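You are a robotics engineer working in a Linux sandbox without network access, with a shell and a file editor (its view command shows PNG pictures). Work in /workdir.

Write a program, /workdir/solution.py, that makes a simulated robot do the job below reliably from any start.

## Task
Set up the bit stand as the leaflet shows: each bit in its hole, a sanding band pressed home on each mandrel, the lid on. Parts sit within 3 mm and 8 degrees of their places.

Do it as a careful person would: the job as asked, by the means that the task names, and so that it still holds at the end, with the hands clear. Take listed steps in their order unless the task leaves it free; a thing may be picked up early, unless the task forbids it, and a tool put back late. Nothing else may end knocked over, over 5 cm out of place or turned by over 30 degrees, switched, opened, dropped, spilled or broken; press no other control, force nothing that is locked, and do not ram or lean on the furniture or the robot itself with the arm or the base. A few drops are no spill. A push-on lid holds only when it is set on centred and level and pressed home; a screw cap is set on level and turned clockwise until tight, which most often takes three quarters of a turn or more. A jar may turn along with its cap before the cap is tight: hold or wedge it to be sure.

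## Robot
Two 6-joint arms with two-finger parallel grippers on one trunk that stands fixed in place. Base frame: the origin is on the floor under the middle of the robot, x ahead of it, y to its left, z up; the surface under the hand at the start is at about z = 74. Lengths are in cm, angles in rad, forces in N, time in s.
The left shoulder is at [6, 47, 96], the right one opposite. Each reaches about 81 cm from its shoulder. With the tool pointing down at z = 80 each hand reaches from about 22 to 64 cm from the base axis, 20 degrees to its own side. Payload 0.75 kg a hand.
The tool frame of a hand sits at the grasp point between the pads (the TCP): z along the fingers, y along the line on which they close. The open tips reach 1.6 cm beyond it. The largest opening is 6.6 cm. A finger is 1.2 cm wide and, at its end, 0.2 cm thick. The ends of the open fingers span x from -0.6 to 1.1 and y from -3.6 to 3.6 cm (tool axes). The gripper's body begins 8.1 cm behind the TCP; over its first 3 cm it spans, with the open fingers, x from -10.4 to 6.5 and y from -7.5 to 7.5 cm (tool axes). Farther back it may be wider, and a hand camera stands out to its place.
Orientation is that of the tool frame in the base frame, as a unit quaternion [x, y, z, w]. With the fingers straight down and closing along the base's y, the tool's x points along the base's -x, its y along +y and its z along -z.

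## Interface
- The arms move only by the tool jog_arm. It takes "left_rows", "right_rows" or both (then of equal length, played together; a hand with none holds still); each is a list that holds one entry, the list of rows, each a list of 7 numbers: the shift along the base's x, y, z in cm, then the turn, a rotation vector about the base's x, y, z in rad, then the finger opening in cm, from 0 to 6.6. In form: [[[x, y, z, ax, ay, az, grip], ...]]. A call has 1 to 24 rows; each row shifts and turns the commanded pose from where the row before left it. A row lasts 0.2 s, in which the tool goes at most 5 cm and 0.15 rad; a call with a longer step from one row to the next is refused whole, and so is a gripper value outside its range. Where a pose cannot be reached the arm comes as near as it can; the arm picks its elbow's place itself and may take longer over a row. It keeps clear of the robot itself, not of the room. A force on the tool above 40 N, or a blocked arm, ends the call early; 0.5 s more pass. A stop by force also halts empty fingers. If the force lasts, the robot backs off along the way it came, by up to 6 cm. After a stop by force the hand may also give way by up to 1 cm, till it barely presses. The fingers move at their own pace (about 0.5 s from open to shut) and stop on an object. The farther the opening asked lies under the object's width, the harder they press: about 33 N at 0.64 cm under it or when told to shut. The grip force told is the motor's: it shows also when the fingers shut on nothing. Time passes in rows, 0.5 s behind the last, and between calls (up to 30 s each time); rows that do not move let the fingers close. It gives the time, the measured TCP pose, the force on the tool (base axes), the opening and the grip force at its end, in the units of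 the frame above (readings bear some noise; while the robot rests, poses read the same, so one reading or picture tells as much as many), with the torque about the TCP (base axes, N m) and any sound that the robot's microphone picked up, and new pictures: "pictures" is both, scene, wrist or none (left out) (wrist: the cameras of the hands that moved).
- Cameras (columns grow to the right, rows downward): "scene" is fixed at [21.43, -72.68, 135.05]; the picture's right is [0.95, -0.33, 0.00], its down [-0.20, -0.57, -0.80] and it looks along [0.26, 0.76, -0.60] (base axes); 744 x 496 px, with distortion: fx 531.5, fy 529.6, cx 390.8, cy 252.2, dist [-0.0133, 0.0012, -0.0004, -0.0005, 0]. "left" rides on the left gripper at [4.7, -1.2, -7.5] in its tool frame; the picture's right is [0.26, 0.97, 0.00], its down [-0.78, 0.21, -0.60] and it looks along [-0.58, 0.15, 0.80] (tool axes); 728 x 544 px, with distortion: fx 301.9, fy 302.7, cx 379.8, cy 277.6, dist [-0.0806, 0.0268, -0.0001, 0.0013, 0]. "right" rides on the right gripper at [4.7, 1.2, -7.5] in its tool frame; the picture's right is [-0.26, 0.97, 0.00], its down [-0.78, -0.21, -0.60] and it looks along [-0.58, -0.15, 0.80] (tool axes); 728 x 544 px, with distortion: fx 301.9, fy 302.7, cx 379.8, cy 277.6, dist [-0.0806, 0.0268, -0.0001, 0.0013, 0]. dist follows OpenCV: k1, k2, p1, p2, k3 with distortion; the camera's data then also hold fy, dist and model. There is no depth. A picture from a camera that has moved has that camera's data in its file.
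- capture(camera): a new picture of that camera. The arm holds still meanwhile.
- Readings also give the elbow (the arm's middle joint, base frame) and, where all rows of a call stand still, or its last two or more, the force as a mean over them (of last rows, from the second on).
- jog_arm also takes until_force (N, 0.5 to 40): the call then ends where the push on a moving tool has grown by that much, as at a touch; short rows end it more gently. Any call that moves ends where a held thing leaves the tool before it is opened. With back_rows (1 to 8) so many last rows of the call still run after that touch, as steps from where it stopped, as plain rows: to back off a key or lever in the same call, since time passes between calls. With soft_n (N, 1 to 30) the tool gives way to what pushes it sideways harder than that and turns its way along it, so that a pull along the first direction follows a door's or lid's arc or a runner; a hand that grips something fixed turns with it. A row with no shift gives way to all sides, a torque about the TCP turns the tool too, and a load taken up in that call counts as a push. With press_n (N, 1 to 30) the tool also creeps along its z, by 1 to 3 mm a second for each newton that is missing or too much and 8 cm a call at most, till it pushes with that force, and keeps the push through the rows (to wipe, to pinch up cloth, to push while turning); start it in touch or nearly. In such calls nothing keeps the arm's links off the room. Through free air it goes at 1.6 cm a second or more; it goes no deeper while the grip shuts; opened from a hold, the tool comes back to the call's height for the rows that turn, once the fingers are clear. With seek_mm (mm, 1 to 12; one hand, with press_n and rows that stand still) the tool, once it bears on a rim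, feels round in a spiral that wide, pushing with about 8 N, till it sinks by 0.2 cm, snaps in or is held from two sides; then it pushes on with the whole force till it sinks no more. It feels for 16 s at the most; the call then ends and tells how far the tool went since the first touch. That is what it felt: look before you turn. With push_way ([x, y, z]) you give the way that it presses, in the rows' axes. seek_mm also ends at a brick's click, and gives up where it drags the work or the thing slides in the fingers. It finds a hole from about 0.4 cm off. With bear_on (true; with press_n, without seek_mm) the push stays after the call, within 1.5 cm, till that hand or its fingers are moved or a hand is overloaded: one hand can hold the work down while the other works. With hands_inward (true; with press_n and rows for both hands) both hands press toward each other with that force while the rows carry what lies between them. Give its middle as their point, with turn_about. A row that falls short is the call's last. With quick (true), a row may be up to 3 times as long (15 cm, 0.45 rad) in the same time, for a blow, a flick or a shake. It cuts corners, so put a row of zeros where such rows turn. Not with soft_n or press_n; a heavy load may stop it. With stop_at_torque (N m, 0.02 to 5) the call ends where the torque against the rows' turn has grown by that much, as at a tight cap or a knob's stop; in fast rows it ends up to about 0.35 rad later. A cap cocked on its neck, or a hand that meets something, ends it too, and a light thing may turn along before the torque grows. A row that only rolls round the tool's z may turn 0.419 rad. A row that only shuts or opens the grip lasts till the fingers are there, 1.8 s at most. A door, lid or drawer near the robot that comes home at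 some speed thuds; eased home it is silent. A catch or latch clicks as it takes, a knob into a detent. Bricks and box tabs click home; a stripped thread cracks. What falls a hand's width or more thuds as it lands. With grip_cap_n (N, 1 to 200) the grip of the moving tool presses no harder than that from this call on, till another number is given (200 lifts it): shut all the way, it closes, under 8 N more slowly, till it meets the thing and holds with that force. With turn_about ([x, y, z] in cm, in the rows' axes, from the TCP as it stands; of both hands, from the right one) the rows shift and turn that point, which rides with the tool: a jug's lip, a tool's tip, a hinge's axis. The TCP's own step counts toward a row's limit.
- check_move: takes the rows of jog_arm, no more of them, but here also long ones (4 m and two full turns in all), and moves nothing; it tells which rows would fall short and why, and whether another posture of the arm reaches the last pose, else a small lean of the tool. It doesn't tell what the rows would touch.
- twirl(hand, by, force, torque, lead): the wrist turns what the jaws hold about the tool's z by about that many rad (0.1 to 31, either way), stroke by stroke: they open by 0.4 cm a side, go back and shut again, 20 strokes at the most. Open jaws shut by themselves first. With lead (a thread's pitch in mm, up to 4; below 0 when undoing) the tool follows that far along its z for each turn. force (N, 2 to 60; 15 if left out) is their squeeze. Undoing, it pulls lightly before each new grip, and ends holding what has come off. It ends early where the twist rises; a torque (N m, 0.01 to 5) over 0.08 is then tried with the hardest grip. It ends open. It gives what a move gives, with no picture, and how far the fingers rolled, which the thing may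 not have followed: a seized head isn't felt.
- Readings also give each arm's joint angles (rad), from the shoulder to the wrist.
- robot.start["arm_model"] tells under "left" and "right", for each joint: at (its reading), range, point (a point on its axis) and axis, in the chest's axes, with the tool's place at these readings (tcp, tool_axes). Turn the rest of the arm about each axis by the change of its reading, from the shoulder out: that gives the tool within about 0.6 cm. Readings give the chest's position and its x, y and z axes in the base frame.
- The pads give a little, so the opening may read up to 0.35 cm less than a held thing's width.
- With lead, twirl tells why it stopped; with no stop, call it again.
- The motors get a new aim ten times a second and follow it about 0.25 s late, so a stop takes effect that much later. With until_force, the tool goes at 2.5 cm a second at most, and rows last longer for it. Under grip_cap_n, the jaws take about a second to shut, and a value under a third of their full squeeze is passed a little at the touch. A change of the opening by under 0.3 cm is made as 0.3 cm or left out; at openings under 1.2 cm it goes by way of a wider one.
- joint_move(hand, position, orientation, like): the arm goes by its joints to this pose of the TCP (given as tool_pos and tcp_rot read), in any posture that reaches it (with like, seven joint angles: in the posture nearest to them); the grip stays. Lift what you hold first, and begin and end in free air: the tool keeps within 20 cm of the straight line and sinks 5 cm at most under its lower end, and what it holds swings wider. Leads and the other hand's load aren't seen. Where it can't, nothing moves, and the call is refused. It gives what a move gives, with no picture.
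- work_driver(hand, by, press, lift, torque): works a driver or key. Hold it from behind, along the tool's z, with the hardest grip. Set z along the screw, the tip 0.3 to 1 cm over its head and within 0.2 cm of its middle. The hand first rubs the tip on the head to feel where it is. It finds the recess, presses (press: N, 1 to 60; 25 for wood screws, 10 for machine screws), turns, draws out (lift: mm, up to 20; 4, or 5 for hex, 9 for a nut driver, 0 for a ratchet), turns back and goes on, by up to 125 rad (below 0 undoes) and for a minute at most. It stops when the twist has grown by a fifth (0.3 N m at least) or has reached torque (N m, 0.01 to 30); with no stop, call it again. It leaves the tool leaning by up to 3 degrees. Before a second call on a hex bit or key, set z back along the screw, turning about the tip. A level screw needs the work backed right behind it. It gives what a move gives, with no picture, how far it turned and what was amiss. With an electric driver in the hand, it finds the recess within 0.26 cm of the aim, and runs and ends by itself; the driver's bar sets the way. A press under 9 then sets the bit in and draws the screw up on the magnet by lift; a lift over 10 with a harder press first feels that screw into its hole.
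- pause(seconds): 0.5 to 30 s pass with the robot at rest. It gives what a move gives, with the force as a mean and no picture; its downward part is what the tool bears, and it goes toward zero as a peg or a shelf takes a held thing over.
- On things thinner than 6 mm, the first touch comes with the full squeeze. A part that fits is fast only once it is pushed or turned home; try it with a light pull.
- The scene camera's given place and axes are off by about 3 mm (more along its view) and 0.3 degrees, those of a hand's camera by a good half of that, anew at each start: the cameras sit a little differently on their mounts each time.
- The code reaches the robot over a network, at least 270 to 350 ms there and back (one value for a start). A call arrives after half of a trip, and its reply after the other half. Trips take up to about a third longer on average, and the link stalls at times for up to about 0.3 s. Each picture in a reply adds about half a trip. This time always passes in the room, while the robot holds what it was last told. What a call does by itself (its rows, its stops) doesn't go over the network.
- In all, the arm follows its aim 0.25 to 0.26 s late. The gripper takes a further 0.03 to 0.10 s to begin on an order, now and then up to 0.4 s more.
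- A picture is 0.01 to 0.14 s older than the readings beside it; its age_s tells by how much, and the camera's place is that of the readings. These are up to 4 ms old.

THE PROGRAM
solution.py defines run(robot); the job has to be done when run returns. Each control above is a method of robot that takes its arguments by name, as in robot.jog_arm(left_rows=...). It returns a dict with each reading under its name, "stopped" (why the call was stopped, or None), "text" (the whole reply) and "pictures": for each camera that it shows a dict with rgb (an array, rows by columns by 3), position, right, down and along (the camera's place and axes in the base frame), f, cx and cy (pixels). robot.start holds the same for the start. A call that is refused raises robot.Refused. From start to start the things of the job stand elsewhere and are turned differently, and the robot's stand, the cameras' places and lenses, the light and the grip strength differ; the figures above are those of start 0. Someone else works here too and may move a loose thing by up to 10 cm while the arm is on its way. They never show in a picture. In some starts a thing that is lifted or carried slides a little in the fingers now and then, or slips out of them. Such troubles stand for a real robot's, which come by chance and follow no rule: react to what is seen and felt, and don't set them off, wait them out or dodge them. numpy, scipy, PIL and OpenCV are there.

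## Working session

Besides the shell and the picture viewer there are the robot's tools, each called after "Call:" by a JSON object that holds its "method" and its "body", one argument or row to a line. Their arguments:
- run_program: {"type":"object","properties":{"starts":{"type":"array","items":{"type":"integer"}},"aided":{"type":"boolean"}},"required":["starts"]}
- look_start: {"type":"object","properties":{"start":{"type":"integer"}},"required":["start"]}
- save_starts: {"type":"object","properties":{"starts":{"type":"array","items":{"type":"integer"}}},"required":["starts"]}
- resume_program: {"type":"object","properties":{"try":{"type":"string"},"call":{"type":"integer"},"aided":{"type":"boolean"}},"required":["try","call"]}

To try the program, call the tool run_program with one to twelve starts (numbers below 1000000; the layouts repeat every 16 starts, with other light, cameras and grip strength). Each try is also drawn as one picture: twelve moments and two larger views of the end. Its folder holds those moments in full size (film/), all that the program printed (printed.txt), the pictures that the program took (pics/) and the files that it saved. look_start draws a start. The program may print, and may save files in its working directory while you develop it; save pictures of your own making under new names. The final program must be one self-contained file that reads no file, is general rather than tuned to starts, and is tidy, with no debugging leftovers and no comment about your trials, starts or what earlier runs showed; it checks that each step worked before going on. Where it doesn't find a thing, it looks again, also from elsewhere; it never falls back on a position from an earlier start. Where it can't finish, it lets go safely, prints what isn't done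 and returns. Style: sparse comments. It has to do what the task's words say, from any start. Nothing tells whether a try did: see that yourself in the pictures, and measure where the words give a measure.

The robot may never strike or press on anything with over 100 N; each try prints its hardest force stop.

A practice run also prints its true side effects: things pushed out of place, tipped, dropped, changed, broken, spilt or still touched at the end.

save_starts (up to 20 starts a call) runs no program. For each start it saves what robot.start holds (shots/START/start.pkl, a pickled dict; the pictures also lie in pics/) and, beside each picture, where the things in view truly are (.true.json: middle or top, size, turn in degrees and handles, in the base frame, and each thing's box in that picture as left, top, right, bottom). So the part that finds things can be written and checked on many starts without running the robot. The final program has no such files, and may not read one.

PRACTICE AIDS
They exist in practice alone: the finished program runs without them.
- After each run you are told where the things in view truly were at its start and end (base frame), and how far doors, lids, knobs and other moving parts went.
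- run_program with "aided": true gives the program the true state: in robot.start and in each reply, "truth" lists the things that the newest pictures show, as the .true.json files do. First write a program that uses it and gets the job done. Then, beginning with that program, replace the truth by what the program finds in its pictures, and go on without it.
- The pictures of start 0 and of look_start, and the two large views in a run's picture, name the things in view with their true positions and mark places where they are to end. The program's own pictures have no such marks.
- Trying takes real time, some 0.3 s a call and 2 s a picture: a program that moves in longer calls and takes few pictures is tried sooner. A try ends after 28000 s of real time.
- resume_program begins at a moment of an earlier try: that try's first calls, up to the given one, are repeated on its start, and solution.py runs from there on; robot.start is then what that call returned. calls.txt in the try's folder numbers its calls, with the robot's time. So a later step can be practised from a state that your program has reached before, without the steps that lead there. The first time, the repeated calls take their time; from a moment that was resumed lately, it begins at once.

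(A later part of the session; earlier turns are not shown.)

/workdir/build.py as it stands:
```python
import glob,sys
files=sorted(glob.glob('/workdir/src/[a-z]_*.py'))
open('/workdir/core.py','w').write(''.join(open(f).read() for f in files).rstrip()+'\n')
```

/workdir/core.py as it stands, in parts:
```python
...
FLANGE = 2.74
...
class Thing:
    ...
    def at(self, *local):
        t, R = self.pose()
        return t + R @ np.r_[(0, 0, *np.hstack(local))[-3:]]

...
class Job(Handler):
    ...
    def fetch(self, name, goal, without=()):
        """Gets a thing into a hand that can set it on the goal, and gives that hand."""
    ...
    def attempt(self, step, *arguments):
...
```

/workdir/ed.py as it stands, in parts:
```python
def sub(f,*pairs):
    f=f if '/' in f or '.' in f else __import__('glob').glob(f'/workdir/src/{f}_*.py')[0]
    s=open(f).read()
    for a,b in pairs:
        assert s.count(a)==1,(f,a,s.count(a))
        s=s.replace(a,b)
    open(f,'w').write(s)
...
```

```bash
cd /workdir && cat src/g_scene.py
```

```text
# ---------------------------------------------------------------- looking and moving about

SPOTS = [(364, 130), (220, 120), (510, 120)]
SEARCH = [(42, 8), (57, 10), (42, -6), (57, -6), (40, -22), (55, -22), (40, -38), (55, -38), (40, 24), (40, 40), (58, 24), (58, 42)]
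PEDESTAL = [0, 0, 1, 0, 18.2, 70, 85]
UNSEEN = [50, 0, 1, 0, 16, 50, TABLE + 7]


def beyond_wall(points):
    """How far points reach into the leaflet's place at the back of the table."""
    return np.where(np.abs(points[:, 1] - 5) < 27, points[:, 0] - FAR - 0.3 * (points[:, 2] - TABLE), -10)


class Scene:
    def __init__(self, robot):
        self.link = Link(robot)
        self.arms = self.left, self.right = Arm(self.link, 'left'), Arm(self.link, 'right')
        self.calibration = Calibration(self.arms)
        self.things = []
        self.base = self.board = self.tray = None
        self.loose, self.surveyed = {}, False

    def other(self, arm):
        return self.right if arm is self.left else self.left

    def blocks(self, without=()):
        fixed = [PEDESTAL] if self.surveyed else [PEDESTAL, UNSEEN]
        return np.array(fixed + [b for thing in self.things if thing not in without and thing.carrier not in self.arms
                                 for b in thing.blocks()])

    @staticmethod
    def gaps(points, blocks):
        """Sideways and upward distances of points from blocks."""
        d = points[:, None, :2] - blocks[:, :2]
        x = np.abs(d[..., 0] * blocks[:, 2] + d[..., 1] * blocks[:, 3]) - blocks[:, 4]
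        y = np.abs(d[..., 1] * blocks[:, 2] - d[..., 0] * blocks[:, 3]) - blocks[:, 5]
        side = np.hypot(np.maximum(x, 0), np.maximum(y, 0)) + np.minimum(np.maximum(x, y), 0)
        return side, points[:, None, 2] - blocks[:, 6]

    def room(self, p, R, opening, blocks):
        """The room that a hand at a pose has to spare."""
        points, need = hand_cloud(round(opening, 1))
        points = points @ R.T + p
        room = np.minimum(points[:, 2] - TABLE + 0.3, -beyond_wall(points)) - need
        low = points[:, 2] < TABLE + 12
        if low.any():
            room[low] = np.minimum(room[low], np.maximum(*self.gaps(points[low], blocks)).min(1) - need[low])
        return room.min()

    @staticmethod
    def cloud(arm, p, R, opening=None):
        points = hand_cloud(round(arm.grip if opening is None else opening, 1))[0]
        if arm.held and opening is None:
            points = np.vstack([points, arm.held.shape(UP).V[::3] @ arm.held.R.T + arm.held.t])
        return points @ R.T + p

    def park(self, arm):
        self.travel(arm, np.array([27, -32 * arm.sign, 99.0]), stance(0.4 * arm.sign, 0.1), polite=False)

    def travel(self, arm, p, R, polite=True):
        """Goes up, across by the joints and down again to a pose, clear of the things and the other hand."""
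        q0, q1 = arm.inverse(arm.aim_p, arm.aim_R), arm.command(p, R)
        end, end_R = arm.forward(q1)[:2]
        n = int(max(norm(end - arm.aim_p) / 2.5, np.abs(q1 - q0).max() / 0.09)) + 2
        shares = (1 - np.cos(np.pi * np.arange(n + 1) / n)) / 4 + np.arange(n + 1) / n / 2
        blocks, poses, heights = self.blocks(), [], []
        floor = TABLE + 4 * (norm((end - arm.aim_p)[:2]) > 4)
        theirs = cKDTree(self.cloud(self.other(arm), *self.other(arm).pose()))
        for share in shares:
            q = q0 + share * (q1 - q0)
            points = self.cloud(arm, *arm.forward(q + arm.offsets)[:2])
            side, over = self.gaps(points, blocks)
            lowest = min(np.where(side < 2, over, 99).min(initial=99), points[:, 2].min() - floor)
            via, via_R = arm.forward(q)[:2]
            rise = max(3.0 - lowest, 0, arm.aim_p[2] + share * (end[2] + 2.5 - arm.aim_p[2]) - via[2])
            via[0] -= max(0, beyond_wall(points + rise * UP).max())
            poses.append((via, via_R))
            heights.append(via[2] + rise)
            if polite and theirs.query(points[::2] + rise * UP)[0].min() < 3:
                if self.other(arm).held:
                    raise Blocked(f'the {arm.side} hand cannot get past the other')
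                self.park(self.other(arm))
                return self.travel(arm, p, R, False)
        for k, (via, _) in enumerate(poses):
            via[2] = max(h - 0.7 * max(abs(j - k) - 1, 0) for j, h in enumerate(heights))
        steps = int((poses[-1][0][2] - end[2]) / 1.5) + 1
        down = [(poses[-1][0] + (end - poses[-1][0]) * k / steps, end_R) for k in range(steps + 1)]
        arm.bias = np.zeros(3)
        stopped = arm.send(arm.rows_through(poses[:1] + poses + down))
        if stopped:
            raise Trouble(f'the {arm.side} arm was stopped on its way: {stopped}')
        at, at_R = arm.pose()
        if norm(at - p) > 2.2 or norm(rotvec(at_R @ R.T)) > 0.12:
            arm.aim_p, arm.aim_R = arm.aim_p + at - p, at_R @ R.T @ arm.aim_R
            if polite is None:
                raise Trouble(f'the {arm.side} arm does not get there')
            self.travel(arm, p, R, None)
        arm.tare()

    def look(self, *arms):
        """A view from each of these hands, with both hands masked out."""
        views = []
        for arm, picture in zip(arms, self.link.pictures(arms)):
            views.append(View(picture, *arm.camera(*arm.pose()), arm.gain))
            views[-1].arm = arm
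            self.mask_hands(views[-1], 3)
        return views

    def mask_hands(self, view, margin):
        fingers = Shape(finger_pieces(view.arm.width()))
        view.hidden = view.arm.lens.cover(fingers, fingers.V)
        other = self.other(view.arm)
        (p, R), shape = other.pose(), hand_shape(other.width())
        view.cover(shape, shape.V @ R.T + p, margin, view.hidden)

    def clear_of(self, view, thing):
        """The view with all that stands in front of a thing masked out."""
        if thing.kind in FOOTPRINT:
            return view.masked([t for t in self.things if t.kind not in FOOTPRINT])
        far = norm(thing.at(1) - view.o)
        return view.masked([t for t in self.things if t is not thing and t.kind not in FOOTPRINT
                            and norm(t.at(1) - view.o) < far])

    def register(self, view, thing, search=0, learn=False):
        """Corrects a view and its hand's position by a flat thing in it. Tells whether the thing was there."""
        count = len([s for s in self.calibration.sights if s.arm is view.arm])
        sigma = LOOSE if count < 4 else ROUGH if count < 8 else NUDGED if search else KNOWN
        sight = Sight(self.clear_of(view, thing), thing, search, sigma)
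        if not sight.good():
            return not search and self.register(view, thing, 12)
        if learn:
            self.calibration.add(view.arm, sight)
        t, R = thing.pose()
        view.R, view.o = R @ sight.R.T @ view.R, R @ sight.R.T @ (view.o - sight.t) + t
        arm = view.arm
        arm.bias = arm.bias + view.o + view.R @ arm.cam_R.T @ (TIP - arm.cam_p) - arm.point(TIP)
        return True

    def viewpoints(self, arm, target, distances, over=(False,)):
        """Reachable poses that show a point beside the fingers, each with its line of sight and distance."""
        for turned, tilt, flip in itertools.product(np.arange(-0.9, 0.91, 0.225), np.arange(0, 1.1, 0.15), over):
            R = stance(arm.heading(target) + turned, tilt, flip)
            for ray, distance in itertools.product(arm.lens.rays(SPOTS) @ R.T, distances):
                p = target - distance * ray - R @ arm.cam_p
                if ray[2] < -0.35 and arm.ease(p, R) > 0.5:
                    yield p, R, ray, distance

    def vantage(self, arm, target, merit, distances=(22, 26), over=(False,), avoid=None):
        """Goes to the free viewpoint of most merit. The other hand stays, or will be, at the points to avoid."""
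        blocks, theirs = self.blocks(), None if avoid is None else cKDTree(avoid)
        for p, R, ray, distance in sorted(self.viewpoints(arm, target, distances, over), key=lambda c: -merit(*c)):
            if self.room(p, R, arm.grip, blocks) < 2:
                continue
            if theirs is None or (theirs.query(self.cloud(arm, p, R))[0].min() > 3.5
                                  and theirs.query(target - np.arange(3, distance)[:, None] * ray)[0].min() > 1.2):
                with contextlib.suppress(Blocked):
                    return self.travel(arm, p, R)
        raise Trouble(f'the {arm.side} hand finds no place to look from')

    def view_from_above(self, arm, target, distances=(24, 28), aside=0.0):
        self.vantage(arm, target, lambda p, R, ray, d: ray @ unit(rz(arm.heading(target) + aside) @ [0.4, 0, -1]) - 0.002 * d, distances)
        return self.look(arm)[0]

    def identify(self, view, kind):
        """A sight of the base, the board or the tray, wherever it is in the view."""
        sights = [Sight(view, guess, 24, LOOSE) for guess in find_flat(view, kind)]
        if kind == 'base':
            sights = [s for s in sights if label_shown(view, s.t, s.R) > 0.08]
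        if kind == 'tray':
            sights = [s for s in sights if pegs_shown(view, s.t, s.R) > 1]
        sights = [s for s in sights if s.good() and abs(s.t[2] - TABLE) < 3.5 and s.R[2, 2] > 0.98]
        return max(sights, key=lambda s: s.score, default=None)

    def find(self, kind, arm, places):
        """Looks for a flat thing at one place after another."""
        for k, place in enumerate(places):
            view = self.view_from_above(arm, np.array([*place, TABLE + 1.5]), (27, 32), 0.6 * (k % 3 - 1) * (k > 0))
            sight = self.identify(view.masked([a.held for a in self.arms if a.held]), kind)
            if sight:
                if getattr(self, kind) is None:
                    setattr(self, kind, sight.thing)
                    self.things.append(sight.thing)
                thing = sight.thing = getattr(self, kind)
                if kind == 'board' and np.cos(thing.yaw() - bearing(sight.R[:, 0])) < 0:
                    sight.R = sight.R @ rz(np.pi)
                self.calibration.add(arm, sight)
                return thing
        raise Trouble(f'the {kind} is not to be seen')

    def refind(self, thing, arm):
        return self.find(thing.kind, arm, thing.at(0)[:2] + np.array([(0, 0), (-4, 8), (-4, -8), (4, 0), (-8, 0)]))

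    def ground(self, view, uv, height):
        """Where a pixel's ray is at a height over whatever lies under it, and the flat thing there."""
        tops = [(block, flat) for flat in (self.base, self.board, self.tray) if flat
                for block in list(flat.blocks())[:1 if flat is self.tray else 2]]
        for block, flat in sorted(tops, key=lambda c: -c[0][6]):
            point = view.on_plane(uv, block[6] + height)
            if self.gaps(point, np.array([block]))[0] < 0:
                return point[0], flat
        return view.on_plane(uv, TABLE + height)[0], None

    def spot_band(self, view, colour):
        found = []
        for patch, middle in patches(view, colour):
            for axis in [UP] + [rz(a)[:, 0] for a in np.arange(0, np.pi, np.pi / 12)]:
                point, flat = self.ground(view, middle, BAND_LENGTH / 2 if axis[2] else BAND_RADIUS)
                if NEAR - 3 < point[0] < FAR + 3 and abs(point[1]) < SIDE and norm(point - view.o) < 50:
                    band = Thing('band', point - axis * BAND_LENGTH / 2, swing(UP, axis), flat, colour)
                    found.append((overlap(view, *band.model(view.o), patch), band))
        best = []
        for stands in (False, True):
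            score, band = max([f for f in found if f[1].stands() == stands], key=lambda f: f[0], default=(0, None))
            if score > 0.4:
                band.score = band.refine([view], [0.2, 0.2, 0.05, 0, 0, 0.2], BAND_LENGTH / 2, reaches=(2, 1.5, 1.5))
                best.append((band.score + score - 0.1 * stands, band))
        return max(best, key=lambda f: f[0], default=(0, None))[1]

    def spot_lid(self, view):
        def locate(middle):
            t, flat = self.ground(view, middle, KNOB_TOP - 0.6)
            return np.r_[t[:2], TABLE + TRAY * (flat is self.tray)]

        t = spot_knob(view, locate)
        yaw, plainly = (0, 0) if t is None else lid_yaw(view, t)
        if plainly < 0.003:
            return None
        lid = Thing('lid', t, rz(yaw))
        lid.score = 1.0
        return lid

    def spot(self, view, name):
        return self.spot_lid(view) if name == 'lid' else self.spot_band(view, name)

    def nearest(self, point):
        return min(self.arms, key=lambda arm: norm(point - arm.shoulder))

    def search(self, names, first=()):
        """Looks over the table until these loose things are all found."""
        for k, place in enumerate(list(first) + 2 * SEARCH):
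            missing = [name for name in names if name not in self.loose]
            if not missing:
                return
            target = np.array([*place[:2], TABLE + 1])
            view = self.view_from_above(self.nearest(target), target, (26, 30, 35), 0.6 * (k >= len(first) + len(SEARCH)) * (-1) ** k)
            for name in missing:
                thing = self.spot(view, name)
                if thing:
                    self.loose[name] = thing
                    self.things.append(thing)
        missing = [name for name in names if name not in self.loose]
        if missing:
            raise Trouble(f'not to be seen: {", ".join(missing)}')

    def study(self, name):
        """Takes a close look at a loose thing, and searches for it if it is not there."""
        for aside in (0, 0.7, -0.7, 0):
            self.search([name])
            old = self.loose.pop(name)
            point = old.at(KNOB_TOP if name == 'lid' else 0.6)
            thing = self.spot(self.view_from_above(self.nearest(point), point, (18, 21, 24, 28), aside), name)
            self.things.remove(old)
            if thing is None:
                self.search([name], point[:2] + np.array([(0, 0), (-3, 7), (-3, -7)]))
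                continue
            self.loose[name] = thing
            self.things.append(thing)
            if thing.score > 0.6 and norm(thing.at(0) - old.at(0)) < 5:
                return thing
        raise Trouble(f'the {name} is not to be seen well')

    def survey(self):
        self.find('tray', self.right, [(48, -24), (46, -14), (46, -34), (54, -24), (42, -24), (46, -6)])
        self.find('board', self.left, [(51, 31), (48, 22), (48, 40), (44, 31), (56, 31)])
        views = []
        for aside in (0, -0.5, 0.5, 0.2):
            view = self.view_from_above(self.left, self.board.at(3), (22, 25), aside)
            views += [view] if self.register(view, self.board, 14, True) else []
            kinds = name_bits(views, self.board)
            if kinds and len(views) > 1:
                break
        else:
            raise Trouble('the bits are not to be seen')
        for kind, slot in zip(kinds, SLOTS):
            self.things.append(Thing(kind, self.board.at(slot, FOAM - 1.4), carrier=self.board))
            self.things[-1].sunk = 1.4
        self.search(['lid'] + BAND_ORDER)
        self.surveyed = True

    def calibrate(self):
        """Looks at the base from unlike postures, so that each arm's offsets show."""
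        self.park(self.right)
        self.find('base', self.left, [(50, 7), (48, 16), (48, -3), (54, 7), (40, 7)])
        self.refind(self.base, self.right)
        for arm, count in ((self.right, 3), (self.left, 7), (self.right, 4)):
            for _ in range(count):
                used = np.array([s.q + arm.offsets for s in self.calibration.sights if s.arm is arm])
                novelty = lambda p, R, ray, d: (norm((arm.inverse(p, R) - used) * [2, 1, 1, 1, 1, 0.4]).min()
                                                - 0.02 * d - 3 * max(ray[2] + 0.65, 0))
                self.vantage(arm, self.base.at(2), novelty, (19, 24) if len(used) > 2 else (25,), (False, True))
                if not self.register(self.look(arm)[0], self.base, 40 if len(used) < 4 else 16, True):
                    self.refind(self.base, arm)
```

```bash
cd /workdir && cat src/h_handling.py src/i_job.py
```

```text
# ---------------------------------------------------------------- picking and placing

GRIP_HEIGHT = {'mandrel': 3.1, 'flame': 3.1, 'carbide': 3.15, 'polisher': 2.9, 'brush': 3.5, 'band': 0.5, 'lid': 4.85}
LENGTH = {'mandrel': 4.0, 'flame': 4.2, 'carbide': 4.1, 'polisher': 4.3, 'brush': 4.22, 'band': BAND_LENGTH, 'lid': KNOB_TOP}
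BORE_DEPTH = 1.6
STAGES = [(x, y) for x in (33, 37, 41, 45) for y in range(-32, 33, 4)]
CORNER = np.array([0.85, 0, 1.58])


def foot_first(thing, t, R):
    """A held thing's frame in the tool's axes. Either end of a band can be its foot."""
    if thing.kind == 'band' and R[2, 2] > 0:
        return t + BAND_LENGTH * R[:, 2], R @ np.diag([1.0, -1, -1])
    return t, R


class Grasp:
    """A tool orientation, and a point on the thing's axis that a point of the tool is to meet."""

    def __init__(self, arm, thing, R, height, on_tool, opening, cost):
        self.arm, self.thing, self.opening, self.cost = arm, thing, opening, cost
        self.height, self.on_tool = height, np.array(on_tool, float)
        self.planned, self.staged = (R, thing.yaw()), False

    def R(self):
        R, yaw = self.planned
        return R if self.thing.stands() else rz(wrap(self.thing.yaw() - yaw, np.pi)) @ R

    def point(self):
        return self.thing.at(self.height)

    def p(self):
        return self.point() - self.R() @ self.on_tool

    def in_hand(self):
        t, R = self.thing.pose()
        return foot_first(self.thing, (t - self.p()) @ self.R(), self.R().T @ R)


class Planner(Scene):
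    def grasps(self, arm, thing):
        if thing.stands():
            for turned, tilt in itertools.product(np.arange(-1.05, 1.06, 0.15), np.arange(0.2, 1.0, 0.08)):
                yield Grasp(arm, thing, stance(arm.heading(thing.at(0)) + turned, tilt), GRIP_HEIGHT[thing.kind],
                            [0.42, 0, 1.55], 3.2 if thing.kind == 'lid' else 2.0, 0.2 * abs(turned) + 0.6 * abs(tilt - 0.5))
            return
        for quarter, tilt in itertools.product(range(4), np.arange(0.06, 0.93, 0.06)):
            azimuth = thing.yaw() + quarter * np.pi / 2
            R = stance(azimuth, tilt)
            middle = rz(azimuth) @ [0.5 - 0.42 * tilt, 0, BAND_RADIUS - 0.03]
            for opening in (1.9, 1.4):
                yield Grasp(arm, thing, R, BAND_LENGTH / 2, CORNER + middle @ R, opening + 0.5 * (quarter % 2),
                            0.5 * (quarter % 2) + 1.9 - opening + 0.3 * abs(tilt - 0.6))

    def placings(self, arm, thing, t, R, goal, spare):
        """Hand poses that stand a thing, held at t and R, on a goal; each with its cost."""
        S = swing(R[:, 2], UP)
        straight = arm.heading(goal) - bearing(S[:, 2])
        turns = straight + np.arange(-0.9, 0.91, 0.15)
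        if thing.kind == 'lid':
            turns = self.base.yaw() - bearing((S @ R)[:, 0]) + np.array([0, np.pi])
        for angle in turns if S[2, 2] < -0.5 - 0.12 * spare else ():
            tool = rz(angle) @ S
            ease = min(arm.ease(goal + h * UP - tool @ t, tool) for h in (0, 4))
            if ease > 0.4 * spare - 0.3:
                yield 1 - ease + 0.25 * abs(wrap(angle - straight)), goal - tool @ t, tool

    def best_placing(self, arm, thing, t, R, goal, blocks, spare=0):
        """With spare, it leaves a margin for a hold that turns out otherwise than planned."""
        best = None
        for cost, p, tool in sorted(self.placings(arm, thing, t, R, goal, spare), key=lambda c: c[0]):
            if best and cost > best[0]:
                break
            room = self.room(p, tool, 1.6, blocks)
            cost += 2 * max(0.25 - room, 0)
            if room > 0.15 * spare - 0.15 and (best is None or cost < best[0]):
                best = cost, p, tool
        return best

    def feasible(self, thing, arms):
        """The grasps that are in reach and have room, cheapest first."""
        blocks = self.blocks([thing])
        options = [(g.cost + 1 - ease, g) for arm in arms for g in self.grasps(arm, thing)
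                   for ease in [min(arm.ease(g.p() + h * UP, g.R()) for h in (0, 4))] if ease > 0]
        return ((cost, g) for cost, g in sorted(options, key=lambda c: c[0]) if self.room(g.p(), g.R(), g.opening, blocks) > 0)

    def plan(self, thing, goal, without=()):
        """The cheapest grasp that one hand can both take and set down on the goal, with its cost."""
        blocks, best, known = self.blocks([thing, *without]), (np.inf, None), {}
        for cost, grasp in self.feasible(thing, self.arms):
            if cost > best[0]:
                break
            t, R = grasp.in_hand()
            key = grasp.arm, *np.round(R[:, 2] if thing.kind != 'lid' else R.ravel(), 2)
            if key not in known:
                known[key] = self.best_placing(grasp.arm, thing, t, R, goal, blocks, 1)
            if known[key] and cost + known[key][0] < best[0]:
                best = cost + known[key][0], grasp
        return best

    def stagings(self, arm, thing, t, R, up):
        """Hand poses that lay a held thing on the bare table, easiest first; each with the thing as it then lies."""
        axis = R[:, 2]
        if thing.kind in HEADS or abs(axis @ up) < 0.7:
            up = unit(up - 0.1 * UP - (up - 0.1 * UP) @ axis * axis)
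        S = swing(axis if abs(axis @ up) > 0.7 else up, UP)
        V = thing.shape(UP).V @ R.T + t
        height = TABLE - (np.vstack([V, CORNER]) @ S[2]).min()
        blocks, options = self.blocks([thing]), []
        for spot, turned in itertools.product(STAGES, np.arange(-1.5, 1.6, 0.3)):
            tool = rz(arm.heading(np.r_[spot, 0]) + turned - bearing(S[:, 2])) @ S
            p = np.r_[spot - (tool @ t)[:2], height]
            ease = min(arm.ease(p + h * UP, tool) for h in (0, 4))
            if ease > 0.2:
                options.append((1 - ease + 0.1 * abs(turned) + 0.01 * norm(spot - thing.at(0)[:2]), p, tool))
        for _, p, tool in sorted(options, key=lambda c: c[0]):
            points = V[::2] @ tool.T + p
            if self.gaps(points, blocks)[0].min() > 2.5 and points[:, 0].min() > NEAR and self.room(p, tool, 2.4, blocks) > 0:
                yield p, tool, Thing(thing.kind, p + tool @ t, tool @ R, None, thing.colour)

    def best_staging(self, arm, thing, t, R, up, goal, without):
        """A staging from which the thing can well be brought to the goal, with its cost."""
        best = np.inf, None
        for p, tool, laid in itertools.islice(self.stagings(arm, thing, t, R, up), 0, 300, 3):
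            cost = self.plan(laid, goal, [thing, *without])[0]
            if cost < best[0]:
                best = cost, (p, tool)
            if cost < 0.35:
                break
        return best

    def choose(self, thing, goal, without):
        """A grasp that leads to the goal, directly or by way of a staging."""
        cost, grasp = self.plan(thing, goal, without)
        if cost < 1.0:
            return grasp
        for _, other in itertools.islice(self.feasible(thing, self.arms), 0, 24, 4):
            if self.best_staging(other.arm, thing, *other.in_hand(), other.R()[2], goal, without)[0] < cost - 0.4:
                other.staged = True
                return other
        if grasp is None:
            raise Trouble(f'no hand can get at the {thing}')
        return grasp


class Handler(Planner):
    def sight_before_grasp(self, grasp, first):
        arm, thing = grasp.arm, grasp.thing
        view = self.look(arm)[0]
        if thing.carrier is self.board and thing.sunk:
            if not self.register(view, self.board, 14 * first, first):
                raise Trouble('the board has moved')
            score = thing.refine([self.clear_of(view, thing)], [0.03, 0.03, 0.01, 0.03, 0.03, 0], 0.7) if first else 1
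        elif thing.kind == 'lid':
            if first:
                seen = spot_knob(view, lambda middle: view.on_plane(middle, thing.at(KNOB_TOP - 0.6)[2])[0] - (KNOB_TOP - 0.6) * UP)
                if seen is None or norm(seen - thing.at(0)) > 2:
                    raise Trouble('the lid is not where it was')
                thing.put(seen, thing.pose()[1], None)
            t, score = fit_knob(view, thing.at(0), 0.15)
            thing.put(t, thing.pose()[1], None)
        else:
            if first:
                seen = self.spot(view, thing.colour)
                if seen is None or norm(seen.at(0.65) - thing.at(0.65)) > 1.5:
                    raise Trouble(f'the {thing} is not where it was')
                thing.put(thing.at(0) + seen.at(0.65) - thing.at(0.65), thing.pose()[1], thing.carrier)
            score = thing.refine([view], [0.15, 0.15, 0.1, 0, 0, 0.1], 0.65, reaches=(6, 4, 3, 2, 1.5))
        if score < 0.15:
            raise Trouble(f'the {thing} is not where it was')

    def pick(self, grasp):
        arm, thing = grasp.arm, grasp.thing
        arm.grip = grasp.opening
        self.travel(arm, grasp.p() + 4.5 * UP, grasp.R())
        self.sight_before_grasp(grasp, True)
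        S = grasp.R() @ arm.pose()[1].T
        if norm(rotvec(S)) > 0.04:
            arm.swivel(S, grasp.on_tool)
            arm.rise(0)
        over = (thing.at(LENGTH[thing.kind])[2] + 0.4 - grasp.point()[2] if thing.stands() else 1.1) * UP
        arm.sink(grasp.on_tool, grasp.point() + over, step=0.3)
        self.sight_before_grasp(grasp, False)
        if thing.stands():
            arm.sink(grasp.on_tool, grasp.point(), step=0.25)
        else:
            arm.sink(grasp.on_tool, grasp.point() - 0.5 * UP, 4.0, step=0.2)
            self.sight_before_grasp(grasp, False)
        for force in (24, 200) if thing.kind == 'band' else (12, 12, 200):
            width = arm.set_grip(0, grip_cap_n=force)
        if width < 0.2:
            arm.set_grip(grasp.opening)
            arm.lift(3)
            raise Trouble(f'the fingers missed the {thing}')
        thing.put(*thing.pose(), arm)
        thing.t[1] -= (thing.t + thing.R[:, 2] * grasp.height)[1]
        thing.t, thing.R = foot_first(thing, thing.t, thing.R)
        thing.sunk, arm.held, arm.up = 0.0, thing, arm.pose()[1][2]
        arm.lift(2.5)

    def release(self, arm):
        arm.set_grip(min(max(arm.width() + 1.1, 1.6), WIDE))
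        arm.held = None

    def set_aside(self, arm, goal, without):
        thing = arm.held
        _, pose = self.best_staging(arm, thing, thing.t, thing.R, arm.up, goal, without)
        if pose is None:
            raise Trouble(f'there is no place to lay the {thing} down')
        p, R = pose
        self.travel(arm, p + 2 * UP, R)
        arm.sink(np.zeros(3), p - UP, 3.5, 0.25)
        thing.put(*thing.pose(), None)
        self.release(arm)
        arm.lift(3)

    def watch(self, arm, point):
        """Brings the other hand's camera to where it sees, from the side, what a hand does at a point."""
        p, R = arm.pose()
        avoid = np.vstack([self.cloud(arm, p + h * UP, R) for h in (-3, 0, 3)])
        watcher, holes = self.other(arm), np.array([self.base.at(hole, DECK) for hole in BACK_ROW + FRONT_ROW])

        def merit(p, S, ray, distance):
            shown = (np.abs(watcher.lens.pix((holes - p) @ S) - [364, 130]) < [320, 110]).all(1).mean()
            return abs(ray @ R[:, 1]) + 0.6 * shown - 0.025 * distance - 3 * max(0.5 + ray[2], 0)

        self.vantage(watcher, point, merit, (19, 21, 23, 26, 30), avoid=avoid)

    def inspect(self, arm, search=0, mandrel=None):
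        """Measures the held thing, and a mandrel under it, against the base with both cameras."""
        views = [v for v in self.look(arm, self.other(arm)) if self.register(v, self.base, search)]
        if len(views) < 2:
            raise Trouble('the base is not where it was')
        thing = arm.held
        for view in views:
            self.mask_hands(view, 1)
        score = thing.refine([self.clear_of(v, thing) for v in views], [0.15, 0.05, 0.15, 0.06, 0.1, 0.06],
                             GRIP_HEIGHT[thing.kind], arm.pose()[1], (8, 6, 4, 3, 2, 1.5) if search else (4, 3, 2, 1.5))
        if mandrel:
            mandrel.refine([self.clear_of(v, mandrel).masked([thing]) for v in views], [0.01, 0.01, 0.005, 0.02, 0.02, 0], 0.8,
                           reaches=(2, 1.5, 1.5))
        return score

    def carry(self, arm, goal, over, without=()):
        """Takes the held thing to a height over its goal, and has the other hand watch."""
        thing = arm.held
        _, p, R = self.best_placing(arm, thing, thing.t, thing.R, goal, self.blocks(without))
        self.travel(arm, p + over * UP, R)
        self.watch(arm, goal + (over - 1.5) * UP)

    def line_up(self, arm, goal, mandrel=None):
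        """Brings the held thing upright over a goal, and measures it there."""
        thing = arm.held
        for _ in range(5):
            if thing.axis()[2] < np.cos(0.04):
                arm.swivel(swing(thing.axis(), UP), thing.t)
                arm.rise(max(goal()[2] + 2.2 - thing.at(0)[2], 0))
            arm.sink(thing.t, goal() + 1.3 * UP)
            self.inspect(arm, 0, mandrel)
            if thing.axis()[2] > np.cos(0.05) and norm((thing.at(0) - goal())[:2]) < 0.35:
                return
            arm.rise(0.8)

    def insert(self, arm, hole):
        thing = arm.held
        mouth = lambda: self.base.at(hole, DECK)
        self.carry(arm, mouth() - 1.2 * UP, 3.7)
        self.inspect(arm, 12)
        for k in range(10):
            self.line_up(arm, mouth)
            arm.sink(thing.t, mouth() + 0.25 * UP)
            if norm((thing.at(0) - mouth())[:2]) < 0.12 + 0.01 * k:
                arm.sink(thing.t, mouth() - 0.5 * UP)
                self.inspect(arm)
                off = thing.at(0) - mouth()
                if off[2] < -0.25 and norm(off[:2]) < 0.15:
                    break
            arm.rise(2.0)
        else:
            raise Trouble(f'the {thing} does not go into its hole')
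        arm.sink(thing.t, mouth() - (BORE_DEPTH - 0.4) * UP, 8)
        self.release(arm)
        thing.sunk = BORE_DEPTH
        thing.put(mouth() - BORE_DEPTH * UP, np.eye(3), self.base)
        arm.lift(2.5)

    def sleeve(self, arm, mandrel):
        band = arm.held
        top = lambda: mandrel.at(LENGTH['mandrel'])
        self.carry(arm, mandrel.at(FLANGE - 0.15), 3.9, [mandrel])
        self.inspect(arm, 12, mandrel)
        for _ in range(8):
            self.line_up(arm, top, mandrel)
            self.link.heard.clear()
            if arm.sink(band.t, top() - 0.55 * UP, 3.0, 0.12, 14):
                break
            arm.rise(2.0)
        else:
            raise Trouble(f'the {band} does not go onto its mandrel')
        arm.sink(band.t, top() - 1.15 * UP, 6.0)
        arm.press((12, 16, 20, 25, 30))
        self.release(arm)
        band.put(mandrel.at(FLANGE), mandrel.pose()[1], mandrel)
        arm.lift(3)


# ---------------------------------------------------------------- the job

class Job(Handler):
    def __init__(self, robot):
        super().__init__(robot)
        self.placed = {}

    def fetch(self, name, goal, without=()):
        """Gets a thing into a hand that can set it on the goal, and gives that hand."""
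        staged = False
        for _ in range(8):
            arm = next((arm for arm in self.arms if arm.held), None)
            if arm is None:
                on_board = [t for t in self.things if t.kind == name and t.carrier is self.board and t.sunk]
                grasp = self.choose(on_board[0] if on_board else self.study(name), goal, without)
                self.pick(grasp)
                staged = grasp.staged
            elif not staged and self.best_placing(arm, arm.held, arm.held.t, arm.held.R, goal, self.blocks(without)):
                return arm
            else:
                self.set_aside(arm, goal, without)
        raise Trouble(f'no hand gets a fit hold of the {name}')

    def put_bit(self, kind, hole):
        arm = self.fetch(kind, self.base.at(hole, DECK - 1.2))
        bit = arm.held
        self.insert(arm, hole)
        self.placed[hole] = bit

    def put_band(self, colour, hole):
        mandrel = self.placed[hole]
        arm = self.fetch(colour, mandrel.at(FLANGE - 0.15), [mandrel])
        band = arm.held
        self.sleeve(arm, mandrel)
        self.placed[colour] = band

    def recover(self):
        for arm in self.arms:
            if arm.held and arm.width() < 0.2:
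                self.things.remove(arm.held)
                self.loose.pop(arm.held.colour or arm.held.kind, None)
                arm.held = None
            if arm.point(TIP)[2] < TABLE + 8:
                arm.lift(3)
        free = [arm for arm in self.arms if not arm.held]
        self.refind(self.base, free[0])
        if any(t.carrier is self.board and t.sunk for t in self.things) and self.left in free:
            self.refind(self.board, self.left)

    def attempt(self, step, *arguments):
        for k in range(5):
            try:
                if k:
                    self.recover()
                return step(*arguments)
            except Trouble as trouble:
                print(f'{trouble}; looking again')
        raise Trouble('gave up')
```

```bash
cd /workdir && cat dv.py dev.py ed.py exp9.py exp11.py exp13.py rr.py
```

```text
"""dev helpers: tracing of core"""
import core, dbg, cv2, numpy as np, time, pickle
from core import *
np.set_printoptions(precision=2,suppress=True,linewidth=200)
class D: n=0; T={}; truth=[]; views=[]; S=None; pics=True
def save(im,name):
    D.n+=1
    if D.pics: cv2.imwrite(f'd{D.n:03d}_{name}.jpg',im,[cv2.IMWRITE_JPEG_QUALITY,90])
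def wrapm(cls,name,after):
    f=getattr(cls,name)
    def g(*a,**k):
        r=f(*a,**k); after(r,*a,**k); return r
    setattr(cls,name,g)
def upd(r,link,**k):
    t=link.reply.get('truth')
    if t and k.get('pictures'):
        D.truth=t
        for x in t: D.T[x['name']]=x
wrapm(Link,'jog',upd)
def near(p,r=3): return [(t['name'],t['centre'],t['tilt'],t['yaw']) for t in D.truth if np.linalg.norm(np.array(t['centre'][:2])-p[:2])<r and t['size'][0]<2]
def shade(view):
    v=copy.copy(view); v.rgb=view.rgb*np.where(view.hidden[...,None]>0,[.8,.8,1.15],1); return v
def refined(r,thing,views,*a,**k):
    arm=thing.carrier if isinstance(thing.carrier,Arm) else None
    print('   refine',thing,'%.2f'%r,'axis',thing.axis(),'t',thing.t, ('R',thing.R[:,2],'w',arm.width(),'F',arm.read('contact_force')) if arm else '','#%d'%(D.n+1))
    box=int(np.clip(LENGTH.get(thing.kind,4)*20,40,80)) if thing.kind!='lid' else 280
    save(np.hstack([dbg.draw(shade(v),[thing.model(v.o)],box,240/box,rot=True) for v in views]),str(thing).replace(' ','_'))
wrapm(Thing,'refine',refined)
def keep(v,th):
    v=copy.copy(v); v.arm=None; pickle.dump((v,Thing(th.kind,*th.pose(),None,th.colour)),open(f'case{D.n+1}.pkl','wb'))
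def reg(r,S,view,thing,*a,**k):
    if not r: print(' NOT registered',view.arm.side,thing,'#%d'%(D.n+1)); keep(S.clear_of(view,thing),thing); save(dbg.draw(shade(view),[thing.model(view.o)],None,1,rot=True),'unreg')
    elif D.verbose: print('   reg',view.arm.side,thing,'bias',view.arm.bias*10)
D.verbose=False
wrapm(Scene,'register',reg)
wrapm(Arm,'set_grip',lambda r,arm,o,**k:print('   grip',o,k,r,arm.read('grasp_force')))
def stopd(r,link,**k):
    if r: print('   STOP',r)
    if 'heard' in link.reply['text'] or 'sound' in link.reply['text']: print('   SOUND',[l for l in link.reply['text'].split('\n') if 'heard' in l or 'sound' in l])
wrapm(Link,'jog',stopd)
def pressed(r,link,**k):
    if 'until_force' in k: print('   until',r,link.reply['right_tool_pos'],link.reply['right_contact_force'])
    if 'press_n' in k:
        arm=D.S.left if 'left_rows' in k else D.S.right; q=link.reply
        print('   press',k['press_n'],arm.held and (arm.held.at(0)-D.S.base.at(0))[2].round(2),arm.point(TIP),arm.read('contact_force'),q.get(arm.side+'_mean force'),q.get('heard'),q['stopped'],'w',arm.width(),arm.read('grasp_force'))
wrapm(Link,'jog',pressed)
def chosen(g,S,thing,*a): print('   chose',thing,g.arm.side,'staged' if g.staged else 'direct','tilt %.2f'%np.arccos(-g.R()[2,2]),'open',g.opening,'at',thing.at(0),'call',len(S.link.robot.log))
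wrapm(Planner,'choose',chosen)

_sink=Arm.sink
def sink(arm,local,goal,*a,**k):
    n=len(arm.link.robot.log); r=_sink(arm,local,goal,*a,**k)
    print('   sink',r,(arm.point(local)-goal)*10,'push %.1f'%arm.push(),'calls',len(arm.link.robot.log)-n); return r
Arm.sink=sink

def resume(robot,run,name='state'):
    S,*rest=pickle.load(open(f'/workdir/runs/{run}/{name}.pkl','rb')); S.link.robot=robot; S.link.reply=robot.start; D.S=S; S.__class__=Job; S.link.heard=[]
    for s in S.calibration.sights: s.moved=getattr(s,'moved',False)
    for a in S.arms:
        if not hasattr(a,'slack'): a.slack=np.zeros(6)
    return (S,*rest)
def checkpoint(S,*rest,name='state.pkl',base=0):
    robot=S.link.robot; S.link.robot=None; pickle.dump((S,*rest,base+len(robot.log)-1),open(name,'wb')); S.link.robot=robot
def tr(name):
    t=[x for x in D.truth if name in x['name']]
    return [(x['centre'],x['tilt'],x['yaw']) for x in t]

_lift=Arm.lift
def lift(arm,h,*a,**k):
    p=arm.point(TIP); r=_lift(arm,h,*a,**k); print('   lift %.1f'%h,(arm.point(TIP)-p)*10); return r
Arm.lift=lift
wrapm(Arm,'press',lambda r,arm,*a:print('   pressed',r,arm.point(TIP),arm.read('contact_force')))
import numpy as np, pickle
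from kin import *
class Log:
    def __init__(s,robot): s.r=robot; s.log=[('start',{},robot.start,None)]; s.start=robot.start; s.Refused=robot.Refused; s.tag=None
    def __getattr__(s,n):
        def f(**kw):
            r=getattr(s.r,n)(**kw); s.log.append((n,kw,r,s.tag)); return r
        return f
    def save(s): pickle.dump(s.log,open('log.pkl','wb'))
class Arm:
    def __init__(s,robot,h):
        s.robot=robot; s.h=h; s.k=Kin(h,robot.start['chest position']); s.r=robot.start
        s.p=np.array(s.r[h+'_tool_pos']); s.R=Rot.from_quat(s.r[h+'_tcp_rot']).as_matrix(); s.grip=6.6
        s.qc=s.k.ik(s.p,s.R)
    def q(s): return np.delete(s.r[s.h+'_joint angles'],2)
    def path(s,qs,tag=None,**kw):
        rows=[]
        for q in qs:
            p,R=s.k.fk(q); rows.append([*map(float,p-s.p),*map(float,Rot.from_matrix(R@s.R.T).as_rotvec()),s.grip]); s.p,s.R=p,R
        s.qc=np.array(qs[-1]); s.robot.tag=(s.h,s.qc.copy(),tag)
        while rows:
            k=dict(kw) if len(rows)<=24 else {}
            s.r=s.robot.jog_arm(**{s.h+'_rows':[rows[:24]]},**k); rows=rows[24:]
            if s.r['stopped']: print('STOP',s.r['stopped'])
        return s.r
    def goq(s,q,n=None,**kw):
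        p,R=s.k.fk(q)
        n=n or int(max(np.linalg.norm(p-s.p)/2.5,np.linalg.norm(Rot.from_matrix(R@s.R.T).as_rotvec())/0.1,np.abs(q-s.qc).max()/0.1))+1
        return s.path([s.qc+(q-s.qc)*(i+1)/n for i in range(n)],**kw)
    def go(s,p,R,**kw): return s.goq(s.k.ik(np.array(p,float),R),**kw)
def sub(f,*pairs):
    f=f if '/' in f or '.' in f else __import__('glob').glob(f'/workdir/src/{f}_*.py')[0]
    s=open(f).read()
    for a,b in pairs:
        assert s.count(a)==1,(f,a,s.count(a))
        s=s.replace(a,b)
    open(f,'w').write(s)
def between(f,a,b,new):
    f=f if '/' in f or '.' in f else __import__('glob').glob(f'/workdir/src/{f}_*.py')[0]
    s=open(f).read(); i=s.index(a); j=s.index(b,i) if b else len(s)
    open(f,'w').write(s[:i]+new+s[j:])
from dv import *
def tb(name):
    t=D.T[name]; return t['centre'],t['tilt'],t['yaw'],t['foot_top_z']
def run(robot):
    S=Handler(robot); S.calibrate(); S.survey(); print('calls',len(robot.log)); M=[]
    for hole in BACK_ROW:
        print('===== mandrel',len(robot.log))
        b=[t for t in S.things if t.kind=='mandrel' and t.carrier is S.board][0]
        c,g=S.plan(b,S.base.at(hole,DECK)); print('cost %.2f'%c,'tilt %.2f'%np.arccos(-g.R()[2,2]))
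        S.pick(g); S.insert(g.arm,hole); M.append(b)
        S.look(S.left,S.right); print('TRUTH',near(S.base.at(hole,DECK),1.5),S.base.at(hole,DECK))
    for a in S.arms: S.park(a)
    link=S.link; S.link.robot=None; pickle.dump((S,M,len(robot.log)-1),open('state.pkl','wb'))
from dv import *
def run(robot):
    run='026_start13' if abs(robot.start['time_s']-722)>20 else '026_start14'
    S,M,n=resume(robot,run); S.placed=dict(zip(BACK_ROW,M))
    for c,hole in zip(BAND_ORDER,BACK_ROW):
        print('=====',c); t=time.process_time()
        S.attempt(S.put_band,c,hole)
        S.look(S.left,S.right); print('end',tr(c),tr('base'),'cpu %.0f'%(time.process_time()-t))
from dv import *
def g(arm,o,n=3,**k):
    arm.grip=o; arm.send([[0,0,0,0,0,0,o]]*n,**k); print('     order',o,n,k,'->',arm.width(),arm.read('grasp_force'),arm.link.reply['time_s'])
def run(robot):
    S,M,n=resume(robot,'026_start13'); S.placed=dict(zip(BACK_ROW,M))
    m=M[3]; arm=S.fetch('blue',m.at(FLANGE-.15),[m]); band=arm.held
    g(arm,0,15,grip_cap_n=200); g(arm,0.1); g(arm,0); g(arm,0,5,grip_cap_n=60);g(arm,0,5,grip_cap_n=30);g(arm,0,5,grip_cap_n=200)
    top = lambda: m.at(LENGTH['mandrel'])
    S.carry(arm, m.at(FLANGE - 0.15), 3.9, [m]); S.inspect(arm, 12, m)
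    for _ in range(8):
        S.line_up(arm, top, m)
        if arm.sink(band.t, top() - 0.55 * UP, 3.0, 0.12, 14): break
        arm.rise(2.0)
    arm.sink(band.t, top() - 1.15 * UP, 6.0)
    checkpoint(S,M,base=n)
    g(arm,1.5); g(arm,0,5,grip_cap_n=200); g(arm,0,10)
    for f in (8,10,12,14,16,18,20):
        arm.send([[0]*7]*10,press_n=f,soft_n=2,push_way=[0,0,-1])
        if S.link.heard: break
    S.look(S.left,S.right)
    arm.shift(0.4*UP,step=0.1,until_force=0.5); print(S.link.reply['stopped'])
    for k in range(5):
        arm.shift(0.8*UP); S.look(S.left); print(arm.point(TIP),tr('blue'),near(m.at(0),1.0))
"""replay helper: python rr.py run exp -> runs exp offline with hooks"""
from replay import *
import dv, io, contextlib
from dv import *
def go(run,exp,quiet=True):
    m=importlib.import_module(exp)
    with contextlib.redirect_stdout(io.StringIO() if quiet else sys.stdout):
        replay(run,m.run)
```

```bash
cd /workdir && python - <<'E'
from ed import *
sub('exp13.py',("arm=S.fetch('blue',m.at(FLANGE-.15),[m])","arm=S.attempt(S.fetch,'blue',m.at(FLANGE-.15),[m])"))
E
python build.py; ls runs | tail -5
```

```text
031_start13
032_start13
033_start13
034_start13
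zz_replay
```

Call:
{"method": "resume_program", "body": {
  "try": "026_start13",
  "call": 283,
  "aided": true
}}

```text
start 13: the program ran to its end; ended at 916 s after 148 calls; force stops 0; side effects: fb mandrel2 is still touched; fb band3 is still touched; picture: runs/035_start13/film.png
truly, at the start (base frame, cm): bit stand base middle [48.9, 5.2, 75.3], turned 37.0 degrees; ceramic flame bit middle [54.2, 25.0, 77.1], turned -86.0 degrees; silicone polisher bit middle [50.4, 21.1, 77.2], turned -86.0 degrees; nylon brush bit middle [53.8, 28.6, 77.1], turned -86.0 degrees; band mandrel middle [49.9, 28.3, 77.0], turned -86.0 degrees; band mandrel middle [50.2, 24.7, 77.0], turned -86.0 degrees; band mandrel middle [53.6, 32.2, 77.0], turned -86.0 degrees; band mandrel middle [54.5, 21.4, 77.0], turned -86.0 degrees; bit stand lid middle [55.2, -33.1, 77.7], turned 103.0 degrees; brown sanding band middle [50.2, -7.3, 74.4], turned 3.0 degrees; yellow sanding band middle [33.1, -17.6, 74.4], turned 8.0 degrees; pink sanding band middle [60.4, -8.5, 74.4], turned 17.0 degrees; blue sanding band middle [36.5, -36.0, 74.4], turned -180.0 degrees; bit board middle [52.0, 26.6, 75.2], turned -86.0 degrees; band board middle [52.7, -27.9, 74.6], turned -94.0 degrees
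truly, at the end (base frame, cm): bit stand base middle [48.9, 5.3, 75.3], turned 37.0 degrees; ceramic flame bit middle [54.1, 24.9, 77.1], turned -86.0 degrees; carbide barrel bit middle [49.6, 31.8, 77.0], turned -86.0 degrees; silicone polisher bit middle [50.4, 21.0, 77.1], turned -86.0 degrees; nylon brush bit middle [53.8, 28.5, 77.1], turned -86.0 degrees; band mandrel middle [46.6, 5.6, 77.0], turned -118.0 degrees; band mandrel middle [43.8, 3.6, 77.0], turned -108.0 degrees; band mandrel middle [52.0, 9.6, 79.0], turned -111.0 degrees; band mandrel middle [49.3, 7.6, 77.0], turned -99.0 degrees; bit stand lid middle [55.2, -33.1, 77.7], turned 103.0 degrees; brown sanding band middle [50.2, -7.3, 74.4], turned 3.0 degrees; yellow sanding band middle [33.1, -17.6, 74.4], turned 8.0 degrees; pink sanding band middle [60.4, -8.5, 74.4], turned 17.0 degrees; blue sanding band middle [52.0, 9.6, 80.3], turned -29.0 degrees; bit board middle [52.0, 26.5, 75.2], turned -86.0 degrees; bit stand leaflet middle [75.1, 4.3, 87.3], turned -84.0 degrees
```

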